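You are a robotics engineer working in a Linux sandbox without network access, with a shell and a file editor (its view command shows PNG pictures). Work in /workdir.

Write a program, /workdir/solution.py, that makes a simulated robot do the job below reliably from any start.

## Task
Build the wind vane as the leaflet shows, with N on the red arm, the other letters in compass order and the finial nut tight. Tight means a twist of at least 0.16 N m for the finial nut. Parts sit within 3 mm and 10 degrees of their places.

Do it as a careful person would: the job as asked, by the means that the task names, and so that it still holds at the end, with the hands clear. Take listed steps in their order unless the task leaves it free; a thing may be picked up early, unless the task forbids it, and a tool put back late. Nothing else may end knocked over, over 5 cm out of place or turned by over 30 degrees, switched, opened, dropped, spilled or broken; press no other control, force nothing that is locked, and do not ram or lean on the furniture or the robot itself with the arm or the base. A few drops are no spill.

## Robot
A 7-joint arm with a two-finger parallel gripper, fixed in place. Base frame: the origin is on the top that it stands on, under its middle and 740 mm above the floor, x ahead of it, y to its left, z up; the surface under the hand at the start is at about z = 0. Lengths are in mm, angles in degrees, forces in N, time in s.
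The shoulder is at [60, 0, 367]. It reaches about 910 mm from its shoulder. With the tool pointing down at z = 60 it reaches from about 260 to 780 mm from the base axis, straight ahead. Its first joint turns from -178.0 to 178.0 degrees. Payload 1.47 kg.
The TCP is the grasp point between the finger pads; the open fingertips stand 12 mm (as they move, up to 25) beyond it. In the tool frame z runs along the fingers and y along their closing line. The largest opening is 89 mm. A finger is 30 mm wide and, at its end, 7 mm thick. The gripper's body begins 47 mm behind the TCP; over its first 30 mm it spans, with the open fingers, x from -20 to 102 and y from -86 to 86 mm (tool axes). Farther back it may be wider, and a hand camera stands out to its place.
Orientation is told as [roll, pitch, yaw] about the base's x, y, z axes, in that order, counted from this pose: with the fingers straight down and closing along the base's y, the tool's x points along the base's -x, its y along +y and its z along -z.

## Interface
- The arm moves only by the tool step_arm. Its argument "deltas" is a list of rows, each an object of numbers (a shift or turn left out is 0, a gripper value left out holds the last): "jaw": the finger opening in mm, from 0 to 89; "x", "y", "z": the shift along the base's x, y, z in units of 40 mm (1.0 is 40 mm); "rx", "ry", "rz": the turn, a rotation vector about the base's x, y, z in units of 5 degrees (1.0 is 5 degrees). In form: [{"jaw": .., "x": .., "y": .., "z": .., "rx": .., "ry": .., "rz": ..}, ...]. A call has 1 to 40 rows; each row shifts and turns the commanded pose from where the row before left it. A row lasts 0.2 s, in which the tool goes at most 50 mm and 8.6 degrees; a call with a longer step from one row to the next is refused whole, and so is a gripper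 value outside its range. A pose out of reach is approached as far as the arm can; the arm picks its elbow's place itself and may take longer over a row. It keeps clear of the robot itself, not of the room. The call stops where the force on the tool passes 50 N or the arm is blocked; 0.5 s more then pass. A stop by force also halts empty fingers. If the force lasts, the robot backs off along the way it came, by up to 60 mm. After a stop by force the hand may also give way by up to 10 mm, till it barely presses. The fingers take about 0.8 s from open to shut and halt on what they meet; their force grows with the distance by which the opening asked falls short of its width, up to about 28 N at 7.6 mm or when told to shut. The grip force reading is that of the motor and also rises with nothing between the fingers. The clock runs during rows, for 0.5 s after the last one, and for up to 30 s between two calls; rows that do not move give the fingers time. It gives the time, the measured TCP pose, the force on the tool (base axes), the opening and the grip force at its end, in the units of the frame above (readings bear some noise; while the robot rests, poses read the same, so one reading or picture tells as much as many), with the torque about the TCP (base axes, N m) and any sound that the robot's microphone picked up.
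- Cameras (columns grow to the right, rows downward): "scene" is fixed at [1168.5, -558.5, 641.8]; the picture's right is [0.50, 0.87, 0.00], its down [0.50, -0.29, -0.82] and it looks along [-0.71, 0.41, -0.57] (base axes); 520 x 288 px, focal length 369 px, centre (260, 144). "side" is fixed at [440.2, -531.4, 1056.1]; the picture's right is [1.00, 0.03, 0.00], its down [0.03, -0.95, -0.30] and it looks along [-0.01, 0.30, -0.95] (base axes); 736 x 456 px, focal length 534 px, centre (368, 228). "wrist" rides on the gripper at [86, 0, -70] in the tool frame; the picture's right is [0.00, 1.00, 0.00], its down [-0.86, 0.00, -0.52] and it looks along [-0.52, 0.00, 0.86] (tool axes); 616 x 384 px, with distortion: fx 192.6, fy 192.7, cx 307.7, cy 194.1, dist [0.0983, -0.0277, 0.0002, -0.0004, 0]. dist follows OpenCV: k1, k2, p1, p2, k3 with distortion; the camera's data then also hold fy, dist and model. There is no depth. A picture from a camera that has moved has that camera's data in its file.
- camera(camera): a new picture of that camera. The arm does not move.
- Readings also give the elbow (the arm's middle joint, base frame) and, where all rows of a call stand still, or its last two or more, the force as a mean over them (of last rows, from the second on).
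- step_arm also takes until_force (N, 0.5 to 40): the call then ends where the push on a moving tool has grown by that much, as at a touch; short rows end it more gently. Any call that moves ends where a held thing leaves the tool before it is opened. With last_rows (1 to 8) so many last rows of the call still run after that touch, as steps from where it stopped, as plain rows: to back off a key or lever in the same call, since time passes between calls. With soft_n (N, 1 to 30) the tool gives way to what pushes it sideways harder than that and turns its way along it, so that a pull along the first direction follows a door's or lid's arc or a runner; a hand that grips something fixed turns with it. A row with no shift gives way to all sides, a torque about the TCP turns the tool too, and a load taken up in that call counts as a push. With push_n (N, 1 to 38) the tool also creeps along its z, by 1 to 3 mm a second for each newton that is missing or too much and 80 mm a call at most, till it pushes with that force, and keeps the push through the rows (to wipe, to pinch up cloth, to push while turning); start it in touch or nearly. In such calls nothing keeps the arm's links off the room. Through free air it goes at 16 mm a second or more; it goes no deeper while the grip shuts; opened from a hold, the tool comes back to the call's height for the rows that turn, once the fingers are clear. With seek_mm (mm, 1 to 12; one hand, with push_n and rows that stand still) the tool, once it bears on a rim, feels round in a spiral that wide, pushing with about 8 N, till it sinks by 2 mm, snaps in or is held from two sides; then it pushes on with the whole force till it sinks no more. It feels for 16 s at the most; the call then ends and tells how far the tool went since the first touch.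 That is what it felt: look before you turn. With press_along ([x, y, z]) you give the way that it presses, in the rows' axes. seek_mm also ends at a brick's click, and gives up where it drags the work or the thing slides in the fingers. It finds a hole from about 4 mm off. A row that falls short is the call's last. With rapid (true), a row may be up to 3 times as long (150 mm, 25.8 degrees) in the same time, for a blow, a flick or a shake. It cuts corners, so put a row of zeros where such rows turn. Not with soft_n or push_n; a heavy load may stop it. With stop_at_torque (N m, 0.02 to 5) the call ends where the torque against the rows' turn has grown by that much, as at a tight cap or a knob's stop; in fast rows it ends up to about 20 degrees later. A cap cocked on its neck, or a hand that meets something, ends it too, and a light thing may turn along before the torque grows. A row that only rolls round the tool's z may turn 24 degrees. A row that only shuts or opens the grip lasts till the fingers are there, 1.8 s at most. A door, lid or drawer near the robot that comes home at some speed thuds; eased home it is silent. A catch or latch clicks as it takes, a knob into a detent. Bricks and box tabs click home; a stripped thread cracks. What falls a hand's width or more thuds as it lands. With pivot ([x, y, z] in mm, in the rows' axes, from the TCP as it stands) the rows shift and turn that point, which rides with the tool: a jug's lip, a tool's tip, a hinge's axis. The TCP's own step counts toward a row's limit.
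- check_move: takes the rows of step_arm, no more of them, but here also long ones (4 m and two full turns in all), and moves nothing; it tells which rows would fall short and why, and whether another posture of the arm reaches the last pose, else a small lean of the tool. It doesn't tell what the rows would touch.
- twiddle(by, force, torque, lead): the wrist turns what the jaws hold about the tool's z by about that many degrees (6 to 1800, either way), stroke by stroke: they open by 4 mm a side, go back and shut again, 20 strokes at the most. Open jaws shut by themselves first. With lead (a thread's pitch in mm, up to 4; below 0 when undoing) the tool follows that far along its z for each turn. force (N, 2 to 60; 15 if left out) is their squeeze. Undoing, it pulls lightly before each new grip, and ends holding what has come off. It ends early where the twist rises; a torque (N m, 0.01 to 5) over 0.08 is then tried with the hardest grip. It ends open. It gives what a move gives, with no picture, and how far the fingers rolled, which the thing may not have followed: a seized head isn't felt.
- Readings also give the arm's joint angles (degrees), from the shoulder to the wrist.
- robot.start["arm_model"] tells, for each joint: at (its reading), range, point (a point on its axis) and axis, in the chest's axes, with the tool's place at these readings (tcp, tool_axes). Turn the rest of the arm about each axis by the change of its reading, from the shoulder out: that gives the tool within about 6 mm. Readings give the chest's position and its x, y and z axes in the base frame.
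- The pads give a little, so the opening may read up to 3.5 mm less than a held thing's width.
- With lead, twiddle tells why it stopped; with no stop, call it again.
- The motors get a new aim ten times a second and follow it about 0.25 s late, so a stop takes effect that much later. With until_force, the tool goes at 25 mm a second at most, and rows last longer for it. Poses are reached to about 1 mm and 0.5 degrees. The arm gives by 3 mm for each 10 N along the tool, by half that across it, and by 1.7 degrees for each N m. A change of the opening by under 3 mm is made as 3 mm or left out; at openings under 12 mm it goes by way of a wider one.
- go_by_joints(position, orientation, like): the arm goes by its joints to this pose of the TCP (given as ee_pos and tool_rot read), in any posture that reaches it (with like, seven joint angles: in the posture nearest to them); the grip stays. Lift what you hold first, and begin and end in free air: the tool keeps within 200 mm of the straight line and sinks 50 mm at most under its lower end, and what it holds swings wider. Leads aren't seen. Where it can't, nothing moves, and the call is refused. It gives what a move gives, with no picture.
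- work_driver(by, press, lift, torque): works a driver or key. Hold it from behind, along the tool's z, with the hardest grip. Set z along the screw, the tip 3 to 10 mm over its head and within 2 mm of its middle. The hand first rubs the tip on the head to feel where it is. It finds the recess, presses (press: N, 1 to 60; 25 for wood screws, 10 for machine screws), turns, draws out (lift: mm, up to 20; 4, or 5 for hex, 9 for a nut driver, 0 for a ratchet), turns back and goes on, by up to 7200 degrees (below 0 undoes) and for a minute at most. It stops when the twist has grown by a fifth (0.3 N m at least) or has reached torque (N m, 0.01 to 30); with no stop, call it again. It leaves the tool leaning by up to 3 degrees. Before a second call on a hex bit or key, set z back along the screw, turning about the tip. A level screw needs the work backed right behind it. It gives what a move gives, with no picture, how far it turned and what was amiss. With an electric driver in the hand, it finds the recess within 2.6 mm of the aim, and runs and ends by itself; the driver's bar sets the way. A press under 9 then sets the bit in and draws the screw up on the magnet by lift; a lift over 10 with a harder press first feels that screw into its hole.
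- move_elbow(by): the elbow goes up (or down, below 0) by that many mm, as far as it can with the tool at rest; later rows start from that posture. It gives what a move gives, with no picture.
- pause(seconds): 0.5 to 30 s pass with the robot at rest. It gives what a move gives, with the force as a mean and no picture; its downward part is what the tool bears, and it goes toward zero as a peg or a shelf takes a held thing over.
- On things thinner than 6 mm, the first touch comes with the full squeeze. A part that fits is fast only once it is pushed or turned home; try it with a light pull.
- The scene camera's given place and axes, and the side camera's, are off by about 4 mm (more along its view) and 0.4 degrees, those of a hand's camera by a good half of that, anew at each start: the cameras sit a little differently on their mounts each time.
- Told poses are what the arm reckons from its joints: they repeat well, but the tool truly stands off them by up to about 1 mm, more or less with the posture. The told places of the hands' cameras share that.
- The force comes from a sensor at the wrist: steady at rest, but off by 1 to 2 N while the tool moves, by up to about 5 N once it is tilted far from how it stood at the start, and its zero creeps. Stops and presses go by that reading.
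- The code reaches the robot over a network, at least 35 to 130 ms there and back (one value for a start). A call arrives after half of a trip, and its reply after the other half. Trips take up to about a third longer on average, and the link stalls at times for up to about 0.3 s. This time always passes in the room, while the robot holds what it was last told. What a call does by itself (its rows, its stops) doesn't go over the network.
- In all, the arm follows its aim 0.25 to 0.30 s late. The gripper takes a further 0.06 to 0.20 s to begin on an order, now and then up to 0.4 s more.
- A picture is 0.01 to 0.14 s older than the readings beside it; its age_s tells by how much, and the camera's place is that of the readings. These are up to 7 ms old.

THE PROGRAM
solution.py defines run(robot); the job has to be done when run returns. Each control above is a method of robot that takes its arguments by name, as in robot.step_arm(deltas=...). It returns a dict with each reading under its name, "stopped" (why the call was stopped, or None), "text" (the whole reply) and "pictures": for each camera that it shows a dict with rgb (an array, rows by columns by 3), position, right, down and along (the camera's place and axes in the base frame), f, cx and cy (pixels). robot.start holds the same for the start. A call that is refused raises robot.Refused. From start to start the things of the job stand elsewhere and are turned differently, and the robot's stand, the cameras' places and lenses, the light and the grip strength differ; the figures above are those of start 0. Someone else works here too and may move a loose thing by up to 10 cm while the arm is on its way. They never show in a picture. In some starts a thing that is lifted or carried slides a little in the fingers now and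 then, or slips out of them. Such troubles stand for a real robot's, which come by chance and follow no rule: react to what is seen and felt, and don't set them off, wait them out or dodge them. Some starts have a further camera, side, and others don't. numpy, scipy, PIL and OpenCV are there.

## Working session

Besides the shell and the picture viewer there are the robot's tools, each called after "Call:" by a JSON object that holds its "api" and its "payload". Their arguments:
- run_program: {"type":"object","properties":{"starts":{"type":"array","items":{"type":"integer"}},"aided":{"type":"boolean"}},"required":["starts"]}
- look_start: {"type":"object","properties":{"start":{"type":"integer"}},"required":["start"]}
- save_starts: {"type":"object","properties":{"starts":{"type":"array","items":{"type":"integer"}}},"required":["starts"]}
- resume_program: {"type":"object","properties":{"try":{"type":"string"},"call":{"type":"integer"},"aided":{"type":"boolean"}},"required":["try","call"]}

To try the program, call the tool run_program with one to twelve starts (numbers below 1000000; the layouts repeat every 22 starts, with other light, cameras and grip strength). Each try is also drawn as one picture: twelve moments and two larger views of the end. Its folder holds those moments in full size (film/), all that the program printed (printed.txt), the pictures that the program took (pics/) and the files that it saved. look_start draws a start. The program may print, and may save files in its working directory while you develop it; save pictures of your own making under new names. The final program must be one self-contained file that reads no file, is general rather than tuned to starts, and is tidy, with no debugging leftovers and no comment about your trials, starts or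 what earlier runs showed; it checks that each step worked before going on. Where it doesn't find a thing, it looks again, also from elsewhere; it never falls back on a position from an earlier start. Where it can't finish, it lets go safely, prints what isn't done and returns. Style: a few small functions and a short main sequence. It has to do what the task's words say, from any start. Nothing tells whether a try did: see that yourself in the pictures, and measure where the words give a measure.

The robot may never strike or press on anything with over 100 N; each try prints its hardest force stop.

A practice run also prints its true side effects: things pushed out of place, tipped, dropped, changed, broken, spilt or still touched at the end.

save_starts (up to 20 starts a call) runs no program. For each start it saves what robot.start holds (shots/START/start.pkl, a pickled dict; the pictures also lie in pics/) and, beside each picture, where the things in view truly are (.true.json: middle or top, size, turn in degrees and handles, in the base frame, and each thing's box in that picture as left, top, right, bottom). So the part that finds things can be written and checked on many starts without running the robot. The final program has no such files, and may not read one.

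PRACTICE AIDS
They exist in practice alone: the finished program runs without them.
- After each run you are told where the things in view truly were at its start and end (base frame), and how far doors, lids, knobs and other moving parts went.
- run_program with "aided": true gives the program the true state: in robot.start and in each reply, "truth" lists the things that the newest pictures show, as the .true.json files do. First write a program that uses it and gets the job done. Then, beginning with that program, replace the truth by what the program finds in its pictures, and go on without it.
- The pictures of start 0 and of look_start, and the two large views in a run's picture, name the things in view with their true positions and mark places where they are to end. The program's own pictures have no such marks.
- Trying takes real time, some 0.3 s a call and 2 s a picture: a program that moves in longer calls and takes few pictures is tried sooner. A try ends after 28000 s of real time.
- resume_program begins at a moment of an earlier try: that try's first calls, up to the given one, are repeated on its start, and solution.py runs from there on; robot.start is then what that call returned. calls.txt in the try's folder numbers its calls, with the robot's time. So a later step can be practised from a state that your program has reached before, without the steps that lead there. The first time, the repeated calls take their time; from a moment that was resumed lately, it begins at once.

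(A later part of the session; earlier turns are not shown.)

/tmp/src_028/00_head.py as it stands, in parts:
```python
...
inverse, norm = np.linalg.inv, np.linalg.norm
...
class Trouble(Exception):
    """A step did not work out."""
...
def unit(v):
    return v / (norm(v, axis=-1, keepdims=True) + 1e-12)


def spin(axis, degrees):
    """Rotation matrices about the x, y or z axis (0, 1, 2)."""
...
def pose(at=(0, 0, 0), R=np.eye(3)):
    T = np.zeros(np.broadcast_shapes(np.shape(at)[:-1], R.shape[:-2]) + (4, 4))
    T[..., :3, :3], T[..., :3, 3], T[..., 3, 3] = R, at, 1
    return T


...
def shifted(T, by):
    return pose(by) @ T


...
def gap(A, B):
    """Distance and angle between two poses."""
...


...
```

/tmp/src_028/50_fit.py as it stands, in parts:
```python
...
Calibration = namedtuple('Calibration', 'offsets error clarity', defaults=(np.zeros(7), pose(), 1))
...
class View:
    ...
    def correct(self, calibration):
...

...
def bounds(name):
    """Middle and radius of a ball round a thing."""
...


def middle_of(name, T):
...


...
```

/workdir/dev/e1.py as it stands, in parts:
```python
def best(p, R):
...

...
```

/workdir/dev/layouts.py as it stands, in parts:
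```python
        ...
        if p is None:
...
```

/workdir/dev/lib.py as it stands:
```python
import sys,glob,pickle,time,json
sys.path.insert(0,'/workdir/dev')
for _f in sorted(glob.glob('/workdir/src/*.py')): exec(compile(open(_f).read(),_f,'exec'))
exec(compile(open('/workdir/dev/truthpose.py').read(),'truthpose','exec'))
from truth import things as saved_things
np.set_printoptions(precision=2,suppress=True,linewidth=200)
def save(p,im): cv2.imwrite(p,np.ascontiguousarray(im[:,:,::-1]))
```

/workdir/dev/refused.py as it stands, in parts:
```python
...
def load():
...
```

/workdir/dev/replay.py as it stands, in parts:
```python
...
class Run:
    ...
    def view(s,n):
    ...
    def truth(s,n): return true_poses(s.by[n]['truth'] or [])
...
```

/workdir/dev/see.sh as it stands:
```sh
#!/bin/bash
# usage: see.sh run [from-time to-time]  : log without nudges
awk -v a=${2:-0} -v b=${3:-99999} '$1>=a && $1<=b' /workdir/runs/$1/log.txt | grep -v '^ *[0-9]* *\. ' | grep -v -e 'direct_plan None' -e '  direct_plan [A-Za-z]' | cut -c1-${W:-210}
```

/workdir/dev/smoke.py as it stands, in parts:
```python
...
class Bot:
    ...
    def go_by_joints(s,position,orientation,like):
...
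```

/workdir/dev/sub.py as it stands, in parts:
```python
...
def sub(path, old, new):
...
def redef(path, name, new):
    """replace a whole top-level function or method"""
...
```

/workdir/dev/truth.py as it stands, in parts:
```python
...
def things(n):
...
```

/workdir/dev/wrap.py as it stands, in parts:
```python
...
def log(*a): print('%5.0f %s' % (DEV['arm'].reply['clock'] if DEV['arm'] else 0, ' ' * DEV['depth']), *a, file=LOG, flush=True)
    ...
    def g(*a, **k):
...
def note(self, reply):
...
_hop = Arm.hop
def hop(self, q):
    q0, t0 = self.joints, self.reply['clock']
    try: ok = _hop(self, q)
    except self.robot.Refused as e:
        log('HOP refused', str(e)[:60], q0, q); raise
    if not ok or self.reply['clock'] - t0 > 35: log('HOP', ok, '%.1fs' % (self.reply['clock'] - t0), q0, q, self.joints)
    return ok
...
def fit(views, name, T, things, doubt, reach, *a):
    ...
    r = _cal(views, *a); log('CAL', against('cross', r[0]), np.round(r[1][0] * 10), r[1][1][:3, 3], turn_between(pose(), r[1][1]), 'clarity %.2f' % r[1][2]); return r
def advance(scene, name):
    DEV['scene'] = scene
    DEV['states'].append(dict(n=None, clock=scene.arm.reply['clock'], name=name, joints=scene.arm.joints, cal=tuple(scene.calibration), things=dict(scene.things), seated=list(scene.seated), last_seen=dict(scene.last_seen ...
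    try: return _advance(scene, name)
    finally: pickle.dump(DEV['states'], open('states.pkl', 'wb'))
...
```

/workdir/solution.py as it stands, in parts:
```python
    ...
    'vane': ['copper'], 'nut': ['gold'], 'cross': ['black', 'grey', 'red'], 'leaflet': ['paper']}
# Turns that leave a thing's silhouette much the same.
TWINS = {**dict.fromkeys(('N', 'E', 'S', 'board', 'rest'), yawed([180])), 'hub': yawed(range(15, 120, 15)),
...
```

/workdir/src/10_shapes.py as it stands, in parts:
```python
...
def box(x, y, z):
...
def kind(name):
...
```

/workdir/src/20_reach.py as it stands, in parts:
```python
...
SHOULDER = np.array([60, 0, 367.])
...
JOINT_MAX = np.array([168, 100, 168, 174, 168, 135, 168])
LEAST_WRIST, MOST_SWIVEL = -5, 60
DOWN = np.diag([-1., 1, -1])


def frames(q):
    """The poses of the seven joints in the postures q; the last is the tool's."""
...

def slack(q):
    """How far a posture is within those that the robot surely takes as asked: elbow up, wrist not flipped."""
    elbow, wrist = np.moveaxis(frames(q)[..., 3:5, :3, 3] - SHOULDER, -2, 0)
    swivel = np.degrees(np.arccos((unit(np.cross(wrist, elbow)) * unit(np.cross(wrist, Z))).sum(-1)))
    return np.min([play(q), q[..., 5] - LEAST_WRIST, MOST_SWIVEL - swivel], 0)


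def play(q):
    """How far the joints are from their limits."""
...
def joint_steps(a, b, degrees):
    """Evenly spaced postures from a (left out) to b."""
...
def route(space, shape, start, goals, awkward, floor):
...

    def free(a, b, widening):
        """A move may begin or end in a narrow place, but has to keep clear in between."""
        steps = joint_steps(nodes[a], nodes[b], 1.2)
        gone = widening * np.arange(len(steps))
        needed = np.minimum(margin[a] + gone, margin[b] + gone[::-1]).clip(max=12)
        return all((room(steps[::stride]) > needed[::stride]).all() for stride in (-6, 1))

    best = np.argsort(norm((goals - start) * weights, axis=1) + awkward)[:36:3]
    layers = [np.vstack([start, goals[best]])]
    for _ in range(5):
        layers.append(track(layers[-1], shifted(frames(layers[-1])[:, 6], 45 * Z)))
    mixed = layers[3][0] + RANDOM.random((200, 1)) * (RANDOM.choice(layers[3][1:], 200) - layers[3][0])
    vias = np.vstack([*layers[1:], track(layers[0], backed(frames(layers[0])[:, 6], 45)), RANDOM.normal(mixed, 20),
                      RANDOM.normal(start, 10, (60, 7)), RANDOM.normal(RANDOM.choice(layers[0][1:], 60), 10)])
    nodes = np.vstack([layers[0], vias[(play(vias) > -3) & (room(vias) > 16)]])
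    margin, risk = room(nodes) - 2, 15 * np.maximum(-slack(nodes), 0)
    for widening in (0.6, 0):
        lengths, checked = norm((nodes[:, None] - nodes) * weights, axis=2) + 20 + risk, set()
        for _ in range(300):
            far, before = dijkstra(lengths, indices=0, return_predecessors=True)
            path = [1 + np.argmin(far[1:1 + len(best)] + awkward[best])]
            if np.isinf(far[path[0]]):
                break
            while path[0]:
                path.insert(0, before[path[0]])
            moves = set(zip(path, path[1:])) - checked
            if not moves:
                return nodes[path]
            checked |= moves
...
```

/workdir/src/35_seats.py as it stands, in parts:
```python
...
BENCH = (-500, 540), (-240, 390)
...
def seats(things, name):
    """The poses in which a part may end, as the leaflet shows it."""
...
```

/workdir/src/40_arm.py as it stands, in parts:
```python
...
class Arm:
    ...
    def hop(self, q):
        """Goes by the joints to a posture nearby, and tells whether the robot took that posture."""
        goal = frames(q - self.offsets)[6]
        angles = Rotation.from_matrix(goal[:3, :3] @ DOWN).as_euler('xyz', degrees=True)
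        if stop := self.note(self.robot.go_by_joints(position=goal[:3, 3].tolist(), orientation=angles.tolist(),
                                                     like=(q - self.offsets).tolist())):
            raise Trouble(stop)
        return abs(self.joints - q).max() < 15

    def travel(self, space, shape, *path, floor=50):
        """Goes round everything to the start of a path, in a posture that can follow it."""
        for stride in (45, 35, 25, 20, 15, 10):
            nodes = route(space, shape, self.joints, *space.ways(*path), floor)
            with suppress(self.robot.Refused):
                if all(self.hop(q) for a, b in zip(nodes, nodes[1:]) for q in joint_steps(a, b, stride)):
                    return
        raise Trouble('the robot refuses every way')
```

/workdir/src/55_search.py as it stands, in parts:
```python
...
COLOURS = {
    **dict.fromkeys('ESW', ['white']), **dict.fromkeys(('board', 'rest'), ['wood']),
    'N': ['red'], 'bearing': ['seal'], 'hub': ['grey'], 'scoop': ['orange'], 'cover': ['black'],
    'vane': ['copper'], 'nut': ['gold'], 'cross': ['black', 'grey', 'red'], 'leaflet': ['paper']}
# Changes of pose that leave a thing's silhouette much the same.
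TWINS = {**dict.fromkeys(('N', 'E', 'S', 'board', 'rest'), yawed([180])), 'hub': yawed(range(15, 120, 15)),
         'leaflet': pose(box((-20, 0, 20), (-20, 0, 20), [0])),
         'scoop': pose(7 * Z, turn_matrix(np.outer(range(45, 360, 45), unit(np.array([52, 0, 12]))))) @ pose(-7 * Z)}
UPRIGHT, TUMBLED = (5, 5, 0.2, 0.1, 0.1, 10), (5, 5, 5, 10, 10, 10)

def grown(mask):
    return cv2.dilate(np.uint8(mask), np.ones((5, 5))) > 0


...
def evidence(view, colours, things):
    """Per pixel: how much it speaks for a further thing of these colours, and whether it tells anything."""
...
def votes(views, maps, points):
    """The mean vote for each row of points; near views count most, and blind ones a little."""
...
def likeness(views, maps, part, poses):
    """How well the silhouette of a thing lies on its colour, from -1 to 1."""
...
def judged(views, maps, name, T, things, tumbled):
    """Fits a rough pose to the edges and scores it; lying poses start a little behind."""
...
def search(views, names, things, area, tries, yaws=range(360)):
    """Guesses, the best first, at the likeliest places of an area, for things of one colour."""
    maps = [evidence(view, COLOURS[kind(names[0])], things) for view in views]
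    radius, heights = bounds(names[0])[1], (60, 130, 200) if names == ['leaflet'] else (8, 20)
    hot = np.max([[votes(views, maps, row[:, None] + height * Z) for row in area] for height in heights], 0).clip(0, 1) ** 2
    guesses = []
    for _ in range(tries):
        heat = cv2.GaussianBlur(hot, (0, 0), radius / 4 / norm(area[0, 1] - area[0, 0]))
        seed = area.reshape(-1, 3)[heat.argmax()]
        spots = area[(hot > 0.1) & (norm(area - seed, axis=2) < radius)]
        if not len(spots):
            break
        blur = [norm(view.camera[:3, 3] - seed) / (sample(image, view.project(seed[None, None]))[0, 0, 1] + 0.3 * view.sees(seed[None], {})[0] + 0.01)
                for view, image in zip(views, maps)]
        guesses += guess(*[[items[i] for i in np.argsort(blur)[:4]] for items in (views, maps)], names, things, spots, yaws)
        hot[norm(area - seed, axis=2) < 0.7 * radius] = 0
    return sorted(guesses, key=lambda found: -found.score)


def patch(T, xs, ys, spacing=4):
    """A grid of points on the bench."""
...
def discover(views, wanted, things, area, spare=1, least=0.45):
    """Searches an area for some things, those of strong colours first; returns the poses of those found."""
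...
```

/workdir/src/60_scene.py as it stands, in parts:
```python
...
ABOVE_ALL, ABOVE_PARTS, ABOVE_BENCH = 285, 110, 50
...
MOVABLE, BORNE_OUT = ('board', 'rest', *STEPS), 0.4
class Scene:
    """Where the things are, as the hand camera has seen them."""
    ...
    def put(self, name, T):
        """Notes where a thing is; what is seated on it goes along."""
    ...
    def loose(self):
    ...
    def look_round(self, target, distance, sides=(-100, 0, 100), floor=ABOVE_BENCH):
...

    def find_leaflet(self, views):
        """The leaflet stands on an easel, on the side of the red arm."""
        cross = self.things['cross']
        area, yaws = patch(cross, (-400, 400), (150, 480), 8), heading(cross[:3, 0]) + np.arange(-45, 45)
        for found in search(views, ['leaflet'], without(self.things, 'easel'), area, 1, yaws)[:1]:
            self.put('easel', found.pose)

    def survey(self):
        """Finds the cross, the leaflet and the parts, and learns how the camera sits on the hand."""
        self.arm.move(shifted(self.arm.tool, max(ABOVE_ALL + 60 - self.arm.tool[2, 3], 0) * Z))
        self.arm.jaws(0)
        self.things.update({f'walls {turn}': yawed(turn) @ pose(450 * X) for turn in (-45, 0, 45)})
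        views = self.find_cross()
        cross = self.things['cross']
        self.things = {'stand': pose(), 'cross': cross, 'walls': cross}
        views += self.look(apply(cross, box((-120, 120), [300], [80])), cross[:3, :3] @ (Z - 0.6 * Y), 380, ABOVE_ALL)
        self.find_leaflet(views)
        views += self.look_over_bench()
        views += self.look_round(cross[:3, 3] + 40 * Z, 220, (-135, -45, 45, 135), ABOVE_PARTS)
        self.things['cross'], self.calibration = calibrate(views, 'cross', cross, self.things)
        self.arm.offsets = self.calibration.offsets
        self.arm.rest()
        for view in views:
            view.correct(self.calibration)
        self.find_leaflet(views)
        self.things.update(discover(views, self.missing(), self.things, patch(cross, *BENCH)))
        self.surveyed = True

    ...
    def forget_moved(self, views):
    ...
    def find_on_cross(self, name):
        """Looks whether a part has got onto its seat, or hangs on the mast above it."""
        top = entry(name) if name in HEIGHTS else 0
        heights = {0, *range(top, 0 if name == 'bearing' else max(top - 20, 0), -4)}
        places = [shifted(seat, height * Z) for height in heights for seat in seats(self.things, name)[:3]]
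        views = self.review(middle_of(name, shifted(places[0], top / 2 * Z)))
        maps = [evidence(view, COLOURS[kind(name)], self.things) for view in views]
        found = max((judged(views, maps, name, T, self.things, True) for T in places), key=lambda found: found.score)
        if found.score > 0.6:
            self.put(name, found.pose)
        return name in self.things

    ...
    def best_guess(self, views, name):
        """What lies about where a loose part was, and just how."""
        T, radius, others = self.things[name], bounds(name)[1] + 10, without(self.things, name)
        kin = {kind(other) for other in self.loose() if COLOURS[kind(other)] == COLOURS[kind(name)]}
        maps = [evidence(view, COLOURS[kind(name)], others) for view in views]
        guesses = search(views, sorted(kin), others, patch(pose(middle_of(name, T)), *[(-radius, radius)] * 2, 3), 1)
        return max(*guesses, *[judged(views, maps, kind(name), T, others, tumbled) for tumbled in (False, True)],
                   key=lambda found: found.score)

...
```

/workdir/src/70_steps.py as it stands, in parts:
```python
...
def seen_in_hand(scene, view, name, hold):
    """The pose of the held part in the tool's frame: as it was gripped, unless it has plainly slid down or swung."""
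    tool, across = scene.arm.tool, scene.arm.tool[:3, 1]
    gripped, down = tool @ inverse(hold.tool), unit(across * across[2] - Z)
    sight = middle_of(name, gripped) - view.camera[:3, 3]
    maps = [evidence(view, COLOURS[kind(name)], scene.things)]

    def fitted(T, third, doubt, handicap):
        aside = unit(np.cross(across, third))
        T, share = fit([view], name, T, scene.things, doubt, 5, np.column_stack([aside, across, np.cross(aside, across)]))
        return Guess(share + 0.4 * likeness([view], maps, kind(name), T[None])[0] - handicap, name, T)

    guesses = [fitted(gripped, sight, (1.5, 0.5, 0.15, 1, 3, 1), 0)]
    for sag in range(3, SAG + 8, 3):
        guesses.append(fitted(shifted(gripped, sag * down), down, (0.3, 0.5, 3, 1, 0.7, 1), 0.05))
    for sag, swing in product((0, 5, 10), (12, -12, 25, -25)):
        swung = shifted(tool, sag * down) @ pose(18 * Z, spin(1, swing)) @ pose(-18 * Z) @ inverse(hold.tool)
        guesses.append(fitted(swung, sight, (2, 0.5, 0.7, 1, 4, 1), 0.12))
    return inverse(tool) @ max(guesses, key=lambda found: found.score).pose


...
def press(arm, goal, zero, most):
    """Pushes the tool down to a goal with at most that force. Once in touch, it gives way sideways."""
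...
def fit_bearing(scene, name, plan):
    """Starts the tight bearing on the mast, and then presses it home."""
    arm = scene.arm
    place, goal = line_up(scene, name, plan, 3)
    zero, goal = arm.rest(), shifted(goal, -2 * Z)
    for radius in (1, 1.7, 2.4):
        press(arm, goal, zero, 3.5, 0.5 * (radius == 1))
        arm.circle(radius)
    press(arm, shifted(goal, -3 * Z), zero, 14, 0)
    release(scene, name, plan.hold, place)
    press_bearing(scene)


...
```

```bash
cd /workdir && python - <<'E'
import sys; sys.path.insert(0,'dev')
from sub import *
sub('55_search.py',"""         'leaflet': pose(box((-20, 0, 20), (-20, 0, 20), [0])),
""","")
sub('55_search.py',"# Changes of pose that leave","# Turns that leave")
sub('55_search.py',"""    radius, heights = bounds(names[0])[1], (60, 130, 200) if names == ['leaflet'] else (8, 20)
    hot = np.max([[votes(views, maps, row[:, None] + height * Z) for row in area] for height in heights], 0).clip(0, 1) ** 2
    guesses = []
""","""    hot = np.max([[votes(views, maps, row[:, None] + height * Z) for row in area] for height in (8, 20)], 0).clip(0, 1) ** 2
    radius, guesses = bounds(names[0])[1], []
""")
redef('60_scene.py','find_leaflet','''    def find_leaflet(self, views):
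        """Tries every pose for the leaflet, which stands on an easel beyond the red arm."""
        maps = [evidence(view, COLOURS['leaflet'], {}) for view in views]
        spots = box(range(-300, 301, 15), range(200, 421, 10), [0])
        poses = self.things['cross'] @ pose(spots[:, None], spin(2, range(-45, 46, 5))).reshape(-1, 4, 4)
        likeliest = poses[np.argsort(-likeness(views, maps, 'leaflet', poses))[:60:5]]
        self.put('easel', best(judged(views, maps, 'leaflet', T, {}, False) for T in likeliest).pose)
''')
sub('55_search.py',"""def grown(mask):""","""def best(guesses):
    return max(guesses, key=lambda found: found.score)


def grown(mask):""")
sub('60_scene.py',"""        self.find_leaflet(views)
        self.things.update(""","""        self.put('easel', fit(views, 'leaflet', self.things['easel'], {}, UPRIGHT, 8)[0])
        self.things.update(""")
sub('60_scene.py',"max((judged(views, maps, name, T, self.things, True) for T in places), key=lambda found: found.score)","best(judged(views, maps, name, T, self.things, True) for T in places)")
sub('60_scene.py',"""        return max(*guesses, *[judged(views, maps, kind(name), T, others, tumbled) for tumbled in (False, True)],
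                   key=lambda found: found.score)""","""        return best(guesses + [judged(views, maps, kind(name), T, others, tumbled) for tumbled in (False, True)])""")
sub('70_steps.py',"max(guesses, key=lambda found: found.score).pose","best(guesses).pose")
sub('20_reach.py',"""    best = np.argsort(norm((goals - start) * weights, axis=1) + awkward)[:36:3]
    layers = [np.vstack([start, goals[best]])]""","""    near = np.argsort(norm((goals - start) * weights, axis=1) + awkward)[:36:3]
    layers = [np.vstack([start, goals[near]])]""")
sub('20_reach.py',"far[1:1 + len(best)] + awkward[best]","far[1:1 + len(near)] + awkward[near]")
sub('70_steps.py',"""        press(arm, goal, zero, 3.5, 0.5 * (radius == 1))""","""        press(arm, goal, zero, 3.5)""")
sub('70_steps.py',"zero, 14, 0)","zero, 14)")
E
grep -n "best\b" src/*.py | grep -v '"""' | cut -c1-150
cat > dev/leaf.py <<'E'
exec(open('/workdir/dev/replay.py').read())
for name in sys.argv[1:]:
    R=Run(name); first=[x for x in R.states if not x['n']][0]; N=max(x['n'] for x in R.states if x['n'] and x['clock']<=first['clock'])
    tr={}
    for n in sorted(R.by)[:N][::-1]: tr.update(R.truth(n))
    views=[R.view(n) for n in range(1,N+1)]; th={k:T for k,T in R.by[N]['things'].items() if k!='easel'}; cross=th['cross']; out=[]
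    S=Scene.__new__(Scene); S.things=dict(th); S.seated=[]; S.last_seen={}
    for v in views: v.correct(Calibration())
    t=time.time(); S.find_leaflet(views[:N-12]); t=time.time()-t
    for v in views: v.correct(R.cal)
    T,s=fit(views,'leaflet',S.things['easel'],{},UPRIGHT,8)
    print(name,'%s > %.2f %s %.0fs'%(np.round(gap(S.things['easel'],tr['leaflet']),1),s,np.round(gap(T,tr['leaflet']),1),t),flush=True)
E
OMP_NUM_THREADS=1 python dev/leaf.py 031_start4 031_start11 031_start2 031_start24 028_start7 028_start4 028_start11 028_start2 026_start18
```

```text
src/30_grips.py:21:# Where a part can be pinched: middle, closing line, width, how deep the pads go (best first), cost.
src/30_grips.py:131:        best = np.argsort(cost[rows, spots])[:1500]
src/30_grips.py:132:        rows, spots = rows[best], spots[best]
src/50_fit.py:146:        best = np.arange(len(rows)), worth.argmax(1)
src/50_fit.py:149:        return Match(points, pull @ self.camera[:3, :3].T, miss[best].clip(-50, 50), worth[best], norm(span, axis=1))
src/55_search.py:31:def best(guesses):
src/60_scene.py:90:        self.put('easel', best(judged(views, maps, 'leaflet', T, {}, False) for T in likeliest).pose)
src/60_scene.py:133:        found = best(judged(views, maps, name, T, self.things, True) for T in places)
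src/60_scene.py:157:        return best(guesses + [judged(views, maps, kind(name), T, others, tumbled) for tumbled in (False, True)])
src/70_steps.py:65:    return inverse(tool) @ best(guesses).pose
031_start4 [6.8 1.9] > 0.65 [2.7 0.2] 1s
031_start11 [2.9 0.3] > 0.86 [1.4 0.5] 1s
031_start2 [6.2 0.4] > 0.60 [1.9 0.9] 1s
031_start24 [4.7 0.6] > 0.62 [6.8 0.7] 1s
028_start7 [1.2 0.7] > 0.75 [1.7 0.4] 1s
028_start4 [5.8 0.7] > 0.68 [2.4 0.4] 1s
028_start11 [2.7 0.4] > 0.85 [2.8 0.7] 1s
028_start2 [5.  0.4] > 0.57 [2.9 0.9] 1s
026_start18 [2.6 0.2] > 0.60 [2.7 0.5] 1s
```

```bash
cd /workdir && python - <<'E'
import sys; sys.path.insert(0,'dev')
from sub import *
sub('30_grips.py',"""        best = np.argsort(cost[rows, spots])[:1500]
        rows, spots = rows[best], spots[best]""","""        cheapest = np.argsort(cost[rows, spots])[:1500]
        rows, spots = rows[cheapest], spots[cheapest]""")
sub('50_fit.py',"best = np.arange(len(rows)), worth.argmax(1)","edge = np.arange(len(rows)), worth.argmax(1)")
sub('50_fit.py',"miss[best].clip(-50, 50), worth[best]","miss[edge].clip(-50, 50), worth[edge]")
sub('20_reach.py',"LEAST_WRIST, MOST_SWIVEL = -5, 60","LEAST_WRIST, MOST_SWIVEL, MOST_ELBOW = -5, 60, 159")
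sub('20_reach.py',"q[..., 5] - LEAST_WRIST, MOST_SWIVEL - swivel], 0)","q[..., 5] - LEAST_WRIST, MOST_SWIVEL - swivel, MOST_ELBOW - q[..., 3]], 0)")
sub('20_reach.py',"as asked: elbow up, wrist not flipped.","as asked: elbow up and not folded, wrist not flipped.")
E
export OMP_NUM_THREADS=1; (timeout 560 python dev/layouts.py 0 > /tmp/l0.txt 2>&1 &); timeout 560 python dev/layouts.py 1 > /tmp/l1.txt 2>&1; sleep 5; cat /tmp/l0.txt /tmp/l1.txt | cut -c1-330
```

```text
0 21s scoop 3:STAGE(w14 c6 lean4 skew0 up[ 0. -1.  0.] r732 1s) nut:STAGE(w28 c19 lean20 skew0 up[0. 0. 1.] r813 1s)
2 11s S:STAGE(w30 c51 lean40 skew0 up[0. 0. 1.] r895 2s) scoop 3:STAGE(w14 c6 lean4 skew0 up[ 0. -1.  0.] r459 1s)
4 12s scoop 1:STAGE(w14 c6 lean4 skew0 up[ 0. -1.  0.] r326 3s)
6 11s E:STAGE(w5 c19 lean40 skew0 up[0. 0. 1.] r193 2s)
8 9s scoop 2:STAGE(w36 c25 lean30 skew0 up[ 0. -1.  0.] r810 1s) scoop 3:STAGE(w14 c17 lean14 skew0 up[ 0. -1.  0.] r788 1s)
10 9s scoop 3:STAGE(w14 c6 lean4 skew0 up[ 0. -1.  0.] r737 1s) nut:STAGE(w28 c19 lean20 skew0 up[0. 0. 1.] r825 1s)
12 6s
14 7s N:STAGE(w5 c85 lean50 skew18 up[0. 0. 1.] r893 1s)
16 7s scoop 2:STAGE(w36 c179 lean60 skew0 up[ 0.9 -0.4  0. ] r833 0s) scoop 3:STAGE(w14 c16 lean14 skew0 up[ 0. -1.  0.] r783 1s)
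18 10s scoop 1:STAGE(w14 c6 lean4 skew0 up[ 0. -1.  0.] r685 2s) scoop 2:STAGE(w14 c6 lean4 skew0 up[ 0. -1.  0.] r773 1s)
20 12s scoop 1:STAGE(w14 c18 lean14 skew0 up[ 0. -1.  0.] r296 1s) nut:STAGE(w28 c14 lean10 skew0 up[0. 0. 1.] r292 3s)
1 26s scoop 2:STAGE(w36 c20 lean20 skew0 up[ 0. -1.  0.] r313 4s) nut:STAGE(w28 c13 lean10 skew0 up[0. 0. 1.] r291 3s)
3 16s scoop 2:STAGE(w36 c20 lean20 skew0 up[ 0. -1.  0.] r309 3s) scoop 3:STAGE(w14 c6 lean4 skew0 up[ 0. -1.  0.] r637 2s) nut:STAGE(w28 c19 lean20 skew0 up[0. 0. 1.] r238 3s)
5 11s scoop 3:STAGE(w14 c6 lean4 skew0 up[ 0. -1.  0.] r712 1s)
7 9s
9 16s scoop 2:STAGE(w14 c16 lean4 skew0 up[ 0. -1.  0.] r378 5s) scoop 3:STAGE(w14 c6 lean4 skew0 up[ 0. -1.  0.] r365 3s)
11 12s bearing:NONE( r234 0s) scoop 1:STAGE(w14 c49 lean60 skew0 up[-0.9 -0.4  0. ] r701 0s) scoop 2:STAGE(w36 c72 lean10 skew0 up[ 0. -1.  0.] r301 2s)
13 8s nut:STAGE(w28 c30 lean40 skew0 up[0. 0. 1.] r180 1s)
15 11s scoop 3:STAGE(w36 c20 lean20 skew0 up[ 0. -1.  0.] r312 5s)
17 11s scoop 3:STAGE(w14 c6 lean4 skew0 up[ 0. -1.  0.] r738 1s)
19 no cross
21 11s scoop 3:STAGE(w36 c20 lean20 skew0 up[ 0. -1.  0.] r793 1s) nut:STAGE(w28 c24 lean30 skew0 up[0. 0. 1.] r845 1s)
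```

```bash
cd /workdir && cat > /tmp/r2.py <<'E'
import sys; sys.path.insert(0,'/workdir/dev')
from refused import *
bad,good=load()
bad=bad[bad[:,3]>155]
for lo in range(-170,170,20):
    b=bad[(bad[:,4]>=lo)&(bad[:,4]<lo+20)]; g=good[(good[:,4]>=lo)&(good[:,4]<lo+20)]
    print(lo,len(b),np.sort(b[:,3])[:3],'j6',b[np.argsort(b[:,3])][:3,5],'| ok',np.sort(g[:,3])[-4:])
E
OMP_NUM_THREADS=1 python /tmp/r2.py; W=200 dev/see.sh 031_start11 | grep -A12 "advance bearing" | grep -E "Plan|advance" | head
```

```text
-170 6 [162.6 165.  165.7] j6 [-0.9  0.2  3.2] | ok [158.12 159.25 160.8  162.35]
-150 52 [162.9 163.6 164. ] j6 [ 3.7  2.9 -0.4] | ok [167.5  167.6  167.67 168.8 ]
-130 28 [166.3 166.6 166.7] j6 [1.7 2.1 2.2] | ok [167.9 169.4 171.  173.4]
-110 16 [169.1 169.1 169.2] j6 [10.7  9.4  7.1] | ok [167.6 167.6 168.  168.4]
-90 33 [168.  168.2 168.4] j6 [42.  41.8  9.4] | ok [167.9 168.4 171.7 172. ]
-70 30 [167.7 168.1 168.2] j6 [10.8  7.6 38.7] | ok [169.8 170.9 170.9 171.3]
-50 11 [168.1 168.3 168.5] j6 [18.2 22.9 25.4] | ok [169.  169.  169.9 173.9]
-30 0 [] j6 [] | ok [168.  169.6 173.5 174.3]
-10 1 [168.4] j6 [27.] | ok [166.5  168.6  168.8  171.82]
10 0 [] j6 [] | ok [165.3  168.2  169.02 169.9 ]
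30 1 [164.8] j6 [15.] | ok [160.8 161.8 162.7 162.7]
50 12 [160.  160.7 160.8] j6 [ 7.7  7.2 13.1] | ok [160.4 162.1 162.2 163.8]
70 2 [162.1 163.5] j6 [6.4 1.5] | ok [144.37 153.35 155.9  160.82]
90 2 [159.9 163.3] j6 [79.3 82.6] | ok [156.5  156.5  157.3  159.55]
110 1 [160.9] j6 [84.5] | ok [146.3 148.9 149.6 154.9]
130 0 [] j6 [] | ok [159.4  159.45 161.5  161.95]
150 0 [] j6 [] | ok [ 70.    82.7  156.8  162.82]
  522  advance bearing
  544   -> direct_plan Plan(Hold(w26 c47 skew0) lean 50 at [364.2  59.7 141.3] up [-0. -0.  1.]) 1s
  562   fit_bearing bearing Plan(Hold(w26 c47 skew0) lean 50 at [364.2  59.7 141.3] up [-0. -0.  1.])
  562    carry bearing Plan(Hold(w26 c47 skew0) lean 50 at [364.2  59.7 141.3] up [-0. -0.  1.]) 3
```

```bash
cd /workdir && python - <<'E'
import sys; sys.path.insert(0,'dev')
from sub import *
sub('20_reach.py',"LEAST_WRIST, MOST_SWIVEL, MOST_ELBOW = -5, 60, 159","LEAST_WRIST, MOST_SWIVEL = -5, 60")
sub('20_reach.py',"DOWN = np.diag([-1., 1, -1])","DOWN = np.diag([-1., 1, -1])\nREFUSED_POSTURES = []")
redef('20_reach.py','slack','''def slack(q):
    """How far a posture is within those that the robot takes as asked: elbow up and not folded, wrist not flipped."""
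    elbow, wrist = np.moveaxis(frames(q)[..., 3:5, :3, 3] - SHOULDER, -2, 0)
    swivel = np.degrees(np.arccos((unit(np.cross(wrist, elbow)) * unit(np.cross(wrist, Z))).sum(-1)))
    folded = np.interp(abs(q[..., 4] + 40), (65, 90), (166, 159))
    return np.min([play(q), q[..., 5] - LEAST_WRIST, MOST_SWIVEL - swivel, folded - q[..., 3],
                   *[abs(q - refused)[..., 3:6].max(-1) - 8 for refused in REFUSED_POSTURES]], 0)
''')
sub('40_arm.py',"""        if stop := self.note(self.robot.go_by_joints(position=goal[:3, 3].tolist(), orientation=angles.tolist(),
                                                     like=(q - self.offsets).tolist())):
            raise Trouble(stop)
        return abs(self.joints - q).max() < 15
""","""        try:
            reply = self.robot.go_by_joints(position=goal[:3, 3].tolist(), orientation=angles.tolist(),
                                            like=(q - self.offsets).tolist())
        except self.robot.Refused:
            if abs(self.joints - q).max() < 30:
                REFUSED_POSTURES.append(q)
            return False
        if stop := self.note(reply):
            raise Trouble(stop)
        return abs(self.joints - q).max() < 15
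""")
sub('40_arm.py',"""            with suppress(self.robot.Refused):
                if all(self.hop(q) for a, b in zip(nodes, nodes[1:]) for q in joint_steps(a, b, stride)):
                    return
""","""            if all(self.hop(q) for a, b in zip(nodes, nodes[1:]) for q in joint_steps(a, b, stride)):
                return
""")
s=open('dev/wrap.py').read()
s=s.replace("""    try: ok = _hop(self, q)
    except self.robot.Refused as e:
        log('HOP refused', str(e)[:60], q0, q); raise
    if not ok or""","""    ok = _hop(self, q)
    if not ok and self.joints is q0: log('HOP refused', q0, q)
    elif not ok or""")
open('dev/wrap.py','w').write(s)
E
export OMP_NUM_THREADS=1; (timeout 560 python dev/layouts.py 0 > /tmp/l0.txt 2>&1 &); timeout 560 python dev/layouts.py 1 > /tmp/l1.txt 2>&1; sleep 5; cat /tmp/l0.txt /tmp/l1.txt | grep -o "^[0-9]* \|[a-z]*[ 0-9]*:NONE([^)]*)\|[a-zA-Z]*[ 0-9]*:STAGE" | tr '\n' ' '
```

```text
0  scoop 3:STAGE nut:STAGE 2  S:STAGE scoop 3:STAGE 4  scoop 1:STAGE 6  E:STAGE 8  scoop 2:STAGE scoop 3:STAGE 10  scoop 3:STAGE nut:STAGE 12  14  N:STAGE 16  scoop 2:STAGE scoop 3:STAGE 18  scoop 1:STAGE scoop 2:STAGE 20  scoop 1:STAGE 1  scoop 2:STAGE scoop 3:STAGE 3  scoop 2:STAGE scoop 3:STAGE nut:STAGE 5  scoop 3:STAGE 7  9  scoop 2:STAGE scoop 3:STAGE 11  scoop 1:STAGE scoop 2:STAGE 13  nut:STAGE 15  scoop 3:STAGE 17  scoop 3:STAGE 19  21  scoop 3:STAGE nut:STAGE 
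```

```bash
cd /workdir && W=210 dev/see.sh 031_start11 560 | grep -vE "HOP|refuses|fit cross|-> look|-> search|^ *[0-9]* *(lower|press|release|carry|-> lower|confirm|shut)" | cut -c1-190 | awk 'NR<=150' | grep -E "advance|Plan|INHAND|STOP|twiddle|!!|spin|lose" | grep -v "^ *[0-9]* *\(slide_on\|set_down\|fit_bearing\)" | uniq -f1 | head -80
```

```text
  566    INHAND bearing 57 lean 50 camup 0.8 nominal err[-0.1  0.5 -1.9]0.0 used err[-0.5  1.2 -1.9]1.0 w 25.7
  728  advance hub
  745   -> direct_plan Plan(Hold(w54 c34 skew0) lean 40 at [362.6  59.2  59.2] up [ 0. -0.  1.]) 1s
  772    INHAND hub 64 lean 40 camup 0.6 nominal err[-0.2  0.3 -0.1][ 0. -1.] used err[-1.  -0.5 -0.3][ 2. -1.] w 52.3
  843     spin hub [-0.1  0.1  2.3] err[ 1.1  0.4 -1.1][0. 1.] yaw on cross -118
  843  advance scoop 1
  861   -> direct_plan Plan(Hold(w36 c30 skew0) lean 39 at [376.1  46.9  66.8] up [ 0. -0.  1.]) 0s
  895    -> parking_plan Plan(Hold(w36 c30 skew0) lean 50 at [381.6 246.   12.1] up [ 0. -1.  0.]) 0s
  900     INHAND scoop 1 71 lean 50 camup 0.8 nominal err[-0.2  1.4 -2.5][0. 4. 0.] used err[-0.2 -0.8 -2.5][4. 6. 1.] w 35.5
  936   spin hub [0.2 0.1 0.1] err[ 0.5  0.7 -0.9][1. 0.] yaw on cross -119
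  936  advance scoop 1
  956   -> direct_plan Plan(Hold(w36 c30 skew0) lean 59 at [375.4  47.2  67.1] up [-0. -0.  1.]) 1s
  979    -> parking_plan Plan(Hold(w36 c30 skew0) lean 30 at [ 110.4 -417.9   12.1] up [ 0. -1.  0.]) 0s
  988     INHAND scoop 1 78 lean 30 camup -0.5 nominal err[ 0.9  0.1 -2.4][-180.    2.   -0.] used err[ 1.2 -0.3 -1.5][-179.    1.    1.] w 35.5
 1020   spin hub [0.1 0.1 2.8] err[ 1.1  1.3 -0.7][0. 3.] yaw on cross -116
 1020  advance scoop 1
 1037   -> direct_plan Plan(Hold(w36 c31 skew0) lean 60 at [376.7  48.5  67.2] up [-0. -0.  1.]) 1s
 1068    -> parking_plan Plan(Hold(w36 c31 skew0) lean 30 at [ 168.3 -268.2   12.1] up [ 0. -1.  0.]) 0s
 1078     INHAND scoop 1 85 lean 30 camup -0.5 nominal err[ 0.4  0.1 -2.8][4. 2. 1.] used err[-0.3  0.3 -1.6][10. -5.  1.] w 35.5
 1110   spin hub [-0.2 -0.2 -3. ] err[ 1.2  1.1 -1.3][ 0. -0.] yaw on cross -119
 1110  advance scoop 1
 1125   -> direct_plan Plan(Hold(w36 c38 skew0) lean 60 at [376.1  47.6  66.7] up [-0. -0.  1.]) 0s
 1150    -> parking_plan Plan(Hold(w36 c38 skew0) lean 30 at [ 167.8 -268.4   12.1] up [ 0. -1.  0.]) 0s
 1157     INHAND scoop 1 92 lean 30 camup -0.5 nominal err[-0.7  0.5 -2.7][2. 1. 1.] used err[-0.3  0.4 -0.9][ 7. -7.  2.] w 35.5
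 1188   spin hub [-0.1  0.   0.9] err[ 1.1  1.3 -0.9][0. 1.] yaw on cross -118
 1188  advance scoop 1
 1204   -> direct_plan Plan(Hold(w36 c30 skew0) lean 60 at [376.2  48.   67.1] up [-0. -0.  1.]) 0s
 1231    -> parking_plan Plan(Hold(w36 c30 skew0) lean 30 at [ 199.1 -250.1   12.1] up [ 0. -1.  0.]) 0s
 1243     INHAND scoop 1 99 lean 30 camup -0.5 nominal err[-0.3  1.3 -2.4][ -90. -156.    0.] used err[-0.5  1.1 -2.5][ 89. 155.   0.] w 35.5
 1270   spin hub [-0.1 -0.1  0.6] err[ 1.   1.4 -0.9][0. 1.] yaw on cross -118
 1270  advance scoop 1
 1288   -> direct_plan Plan(Hold(w36 c33 skew0) lean 60 at [376.3  48.2  67.1] up [-0. -0.  1.]) 1s
 1312    -> parking_plan Plan(Hold(w36 c33 skew0) lean 30 at [ 199.3 -249.9   12.1] up [ 0. -1.  0.]) 0s
 1319     INHAND scoop 1 106 lean 30 camup -0.5 nominal err[-0.7  1.  -2.9][ 89. 157.   0.] used err[-1.2  1.1 -2. ][ 87. 156.   0.] w 35.5
 1350   spin hub [-0.1 -0.  -0.9] err[ 1.   1.  -1.3][1. 0.] yaw on cross -118
 1350  advance scoop 1
 1364   -> direct_plan Plan(Hold(w36 c34 skew0) lean 59 at [376.   47.6  66.7] up [ 0. -0.  1.]) 1s
 1388    -> parking_plan Plan(Hold(w36 c34 skew0) lean 30 at [443.2 283.2  12.1] up [ 0. -1.  0.]) 0s
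 1395     INHAND scoop 1 113 lean 30 camup -0.5 nominal err[ 0.2  0.3 -1.8][ 0. -3. -1.] used err[ 0.5  3.4 -2. ][-4. -3. -0.] w 35.5
 1427   spin hub [ 0.   0.2 -0.4] err[ 0.8  0.8 -0.4][1. 0.] yaw on cross -119
 1427  advance scoop 1
 1448   -> direct_plan Plan(Hold(w36 c30 skew0) lean 49 at [375.8  47.4  67.5] up [-0. -0.  1.]) 1s
 1480    -> parking_plan Plan(Hold(w36 c30 skew0) lean 40 at [443.1 247.3  12.1] up [ 0. -1.  0.]) 0s
 1493     INHAND scoop 1 120 lean 40 camup 0.6 nominal err[-1.4  1.1 -3.3][-3. -2.  0.] used err[-0.7  1.1 -3.4][-5. -1.  1.] w 35.5
 1524   spin hub [-0.  -0.2  1.2] err[ 0.5  0.8 -2.2][1. 1.] yaw on cross -118
 1524  advance scoop 1
 1540   -> direct_plan Plan(Hold(w36 c30 skew0) lean 39 at [375.8  47.6  65.8] up [-0. -0.  1.]) 0s
 1566    INHAND scoop 1 127 lean 39 camup -0.6 nominal err[2.5 3.  1.8][-0.  1. -2.] used err[ 2.4  3.  -1. ][ 4. -3. -1.] w 35.5
 1613     spin hub [-0.1 -0.   2.1] err[ 0.8  0.9 -0.9][0. 0.] yaw on cross -117
 1613  advance scoop 2
 1634   -> direct_plan Plan(Hold(w36 c12 skew0) lean 20 at [366.4  77.5  66.9] up [-0.  0.  1.]) 3s
 1658    INHAND scoop 2 134 lean 20 camup 0.3 nominal err[-0.6 -0.1 -3.2][-0.  0.  3.] used err[-0.4 -0.  -3.1][-2. -2.  1.] w 35.5
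 1696     spin hub [ 0.2  0.1 -0. ] err[ 0.4 -0.2 -1.7][ 0. -1.] yaw on cross -115
 1696  advance scoop 3
 1716    -> direct_plan Plan(Hold(w36 c44 skew0) lean 30 at [345.4  53.6  66.3] up [0. 0. 1.]) 0s
 1716   -> staging_plan Plan(Hold(w14 c43 skew0) lean 55 at [ 120.6 -399.1   62.2] up [-0.9 -0.4  0. ]) 1s
 1742    INHAND scoop 3 141 lean 55 camup -0.8 nominal err[-0.1  1.1 -1.7][94. 55. -1.] used err[ 0.5  1.4 -2. ][93. 55. -1.] w 13.7
 1758  advance scoop 3
 1777    -> direct_plan Plan(Hold(w36 c44 skew0) lean 30 at [345.4  53.6  66.3] up [0. 0. 1.]) 0s
 1777   -> staging_plan Plan(Hold(w36 c36 skew0) lean 60 at [ 142.2 -435.4   12.1] up [ 0. -1.  0.]) 0s
 1801    INHAND scoop 3 146 lean 60 camup 0.9 nominal err[-0.7  0.3 -3. ][ 90. 156.  -0.] used err[-0.7 -0.  -3. ][ -89. -154.    0.] w 35.5
 1818  advance scoop 3
```

```bash
cd /workdir && cat > dev/disc.py <<'E'
exec(open('/workdir/dev/replay.py').read())
for name in sys.argv[1:]:
    R=Run(name); first=[x for x in R.states if not x['n']][0]; N=max(x['n'] for x in R.states if x['n'] and x['clock']<=first['clock'])
    tr={}; scoops=[]
    for n in sorted(R.by)[:N]:
        t=R.truth(n); tr.update(t); scoops+=[middle_of(k,T) for k,T in t.items() if kind(k)=='scoop']
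    views=[R.view(n) for n in range(1,N+1)]; th={k:T for k,T in R.by[N]['things'].items() if k!='easel'}; cross=th['cross']=first['things']['cross']
    S=Scene.__new__(Scene); S.things=dict(th); S.seated=[]; S.last_seen={}
    S.find_leaflet(views[:N-12]); S.put('easel',fit(views,'leaflet',S.things['easel'],{},UPRIGHT,8)[0])
    seen=[]; _s=search
    def search(views,names,*a):
        r=_s(views,names,*a); seen.extend(r); return r
    t=time.time(); found=discover(views,list(MOVABLE),S.things,patch(cross,*BENCH)); search=_s
    def err(k,T): return min(norm(middle_of(k,T)-m) for m in scoops) if kind(k)=='scoop' else norm(middle_of(k,T)-middle_of(k,tr[k])) if k in tr else -1
    sc=lambda T:[g.score for g in seen if g.pose is T][0]
    print(name,'%.0fs'%(time.time()-t),*['%s %.2f%s'%(k[:3],sc(found[k]),'' if 0<=err(k,found[k])<6 else ' ERR%.0f'%err(k,found[k])) if k in found else k+' MISSING' for k in MOVABLE],
          '| false',*['%s %.2f'%(g.name,g.score) for g in sorted([g for g in seen if min(norm(middle_of(g.name,g.pose)-middle_of(k,T)) for k,T in found.items())>60],key=lambda g:-g.score)[:2]],flush=True)
E
export OMP_NUM_THREADS=1; (python dev/disc.py 031_start4 031_start11 031_start2 > /tmp/l0.txt 2>&1 &) ; python dev/disc.py 031_start24 028_start7 026_start18 2>&1; sleep 20; cat /tmp/l0.txt
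cat > /tmp/v.py <<'E'
exec(open('/workdir/dev/replay.py').read())
R=Run('031_start2')
views=[R.view(74),R.view(75)]; th=dict(R.by[74]['things'])
maps=[evidence(v,COLOURS['bearing'],th) for v in views]
print([(h,round(judged(views,maps,'bearing',shifted(seats(th,'bearing')[0],h*Z),th,True).score,2)) for h in (0,40,72,76,80,84,88,92)])
E
python /tmp/v.py
```

```text
031_start24 35s boa 0.97 res 0.96 N 0.87 E 0.95 W 0.91 S 0.88 bea 1.07 hub 0.79 sco 0.91 sco 0.89 sco 0.83 cov 0.93 van 0.87 nut 0.87 | false cover 0.49 vane 0.47
028_start7 35s boa 0.98 res 0.86 N 0.92 E 1.03 W 0.99 S 0.93 bea 1.12 hub 0.86 sco 0.92 sco 0.84 sco 0.81 cov 0.95 van 0.87 nut 1.03 | false vane 0.52 vane 0.49
026_start18 37s boa 0.84 res 0.83 N 0.86 E 0.86 W 0.56 S 0.93 bea 1.01 hub 0.83 sco 0.80 sco 0.79 sco 0.76 cov 0.85 van 0.85 nut 1.00 | false vane 0.39 vane 0.37
031_start4 34s boa 0.91 res 0.81 N 0.89 E 0.99 W 0.95 S 0.94 bea 1.07 hub 0.83 sco 0.90 sco 0.89 sco 0.82 cov 0.97 van 0.83 nut 0.97 | false cover 0.53 cover 0.52
031_start11 33s boa 0.93 res 1.03 N 0.91 E 1.09 W 1.08 S 0.94 bea 1.03 hub 0.82 sco 0.97 sco 0.87 sco 0.85 cov 1.00 van 0.89 nut 0.99 | false vane 0.38 vane 0.35
031_start2 38s boa 0.91 res 0.87 N 0.86 E 0.91 W 0.80 S 0.84 bea 0.99 hub 0.79 sco 0.88 sco 0.83 sco 0.83 cov 0.98 van 0.84 nut 0.91 | false cover 0.49 cover 0.48
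[(0, np.float64(-0.32)), (40, np.float64(-0.37)), (72, np.float64(-0.02)), (76, np.float64(0.15)), (80, np.float64(0.73)), (84, np.float64(0.77)), (88, np.float64(0.62)), (92, np.float64(-0.07))]
```

```bash
cd /workdir && python - <<'E'
import sys; sys.path.insert(0,'dev')
from sub import *
sub('90_run.py',"""            advance(scene, name)
        except""","""            advance(scene, name)
            if not scene.loose():
                scene.check_all()
        except""")
open('src/60_scene.py','a').write('''
    def check_all(self):
        """Looks from high above and from all sides whether the parts are still on."""
        self.forget_moved(self.look_round(self.things['cross'][:3, 3] + 60 * Z, 260, (-135, -45, 45, 135), 2 * ABOVE_PARTS))
''')
E
dev/build.sh dev/truthpose.py dev/wrap.py && (OMP_NUM_THREADS=1 timeout 550 python dev/smoke.py 2>&1 | tail -20)
```

```text
1842 solution.py
smoke ok
```

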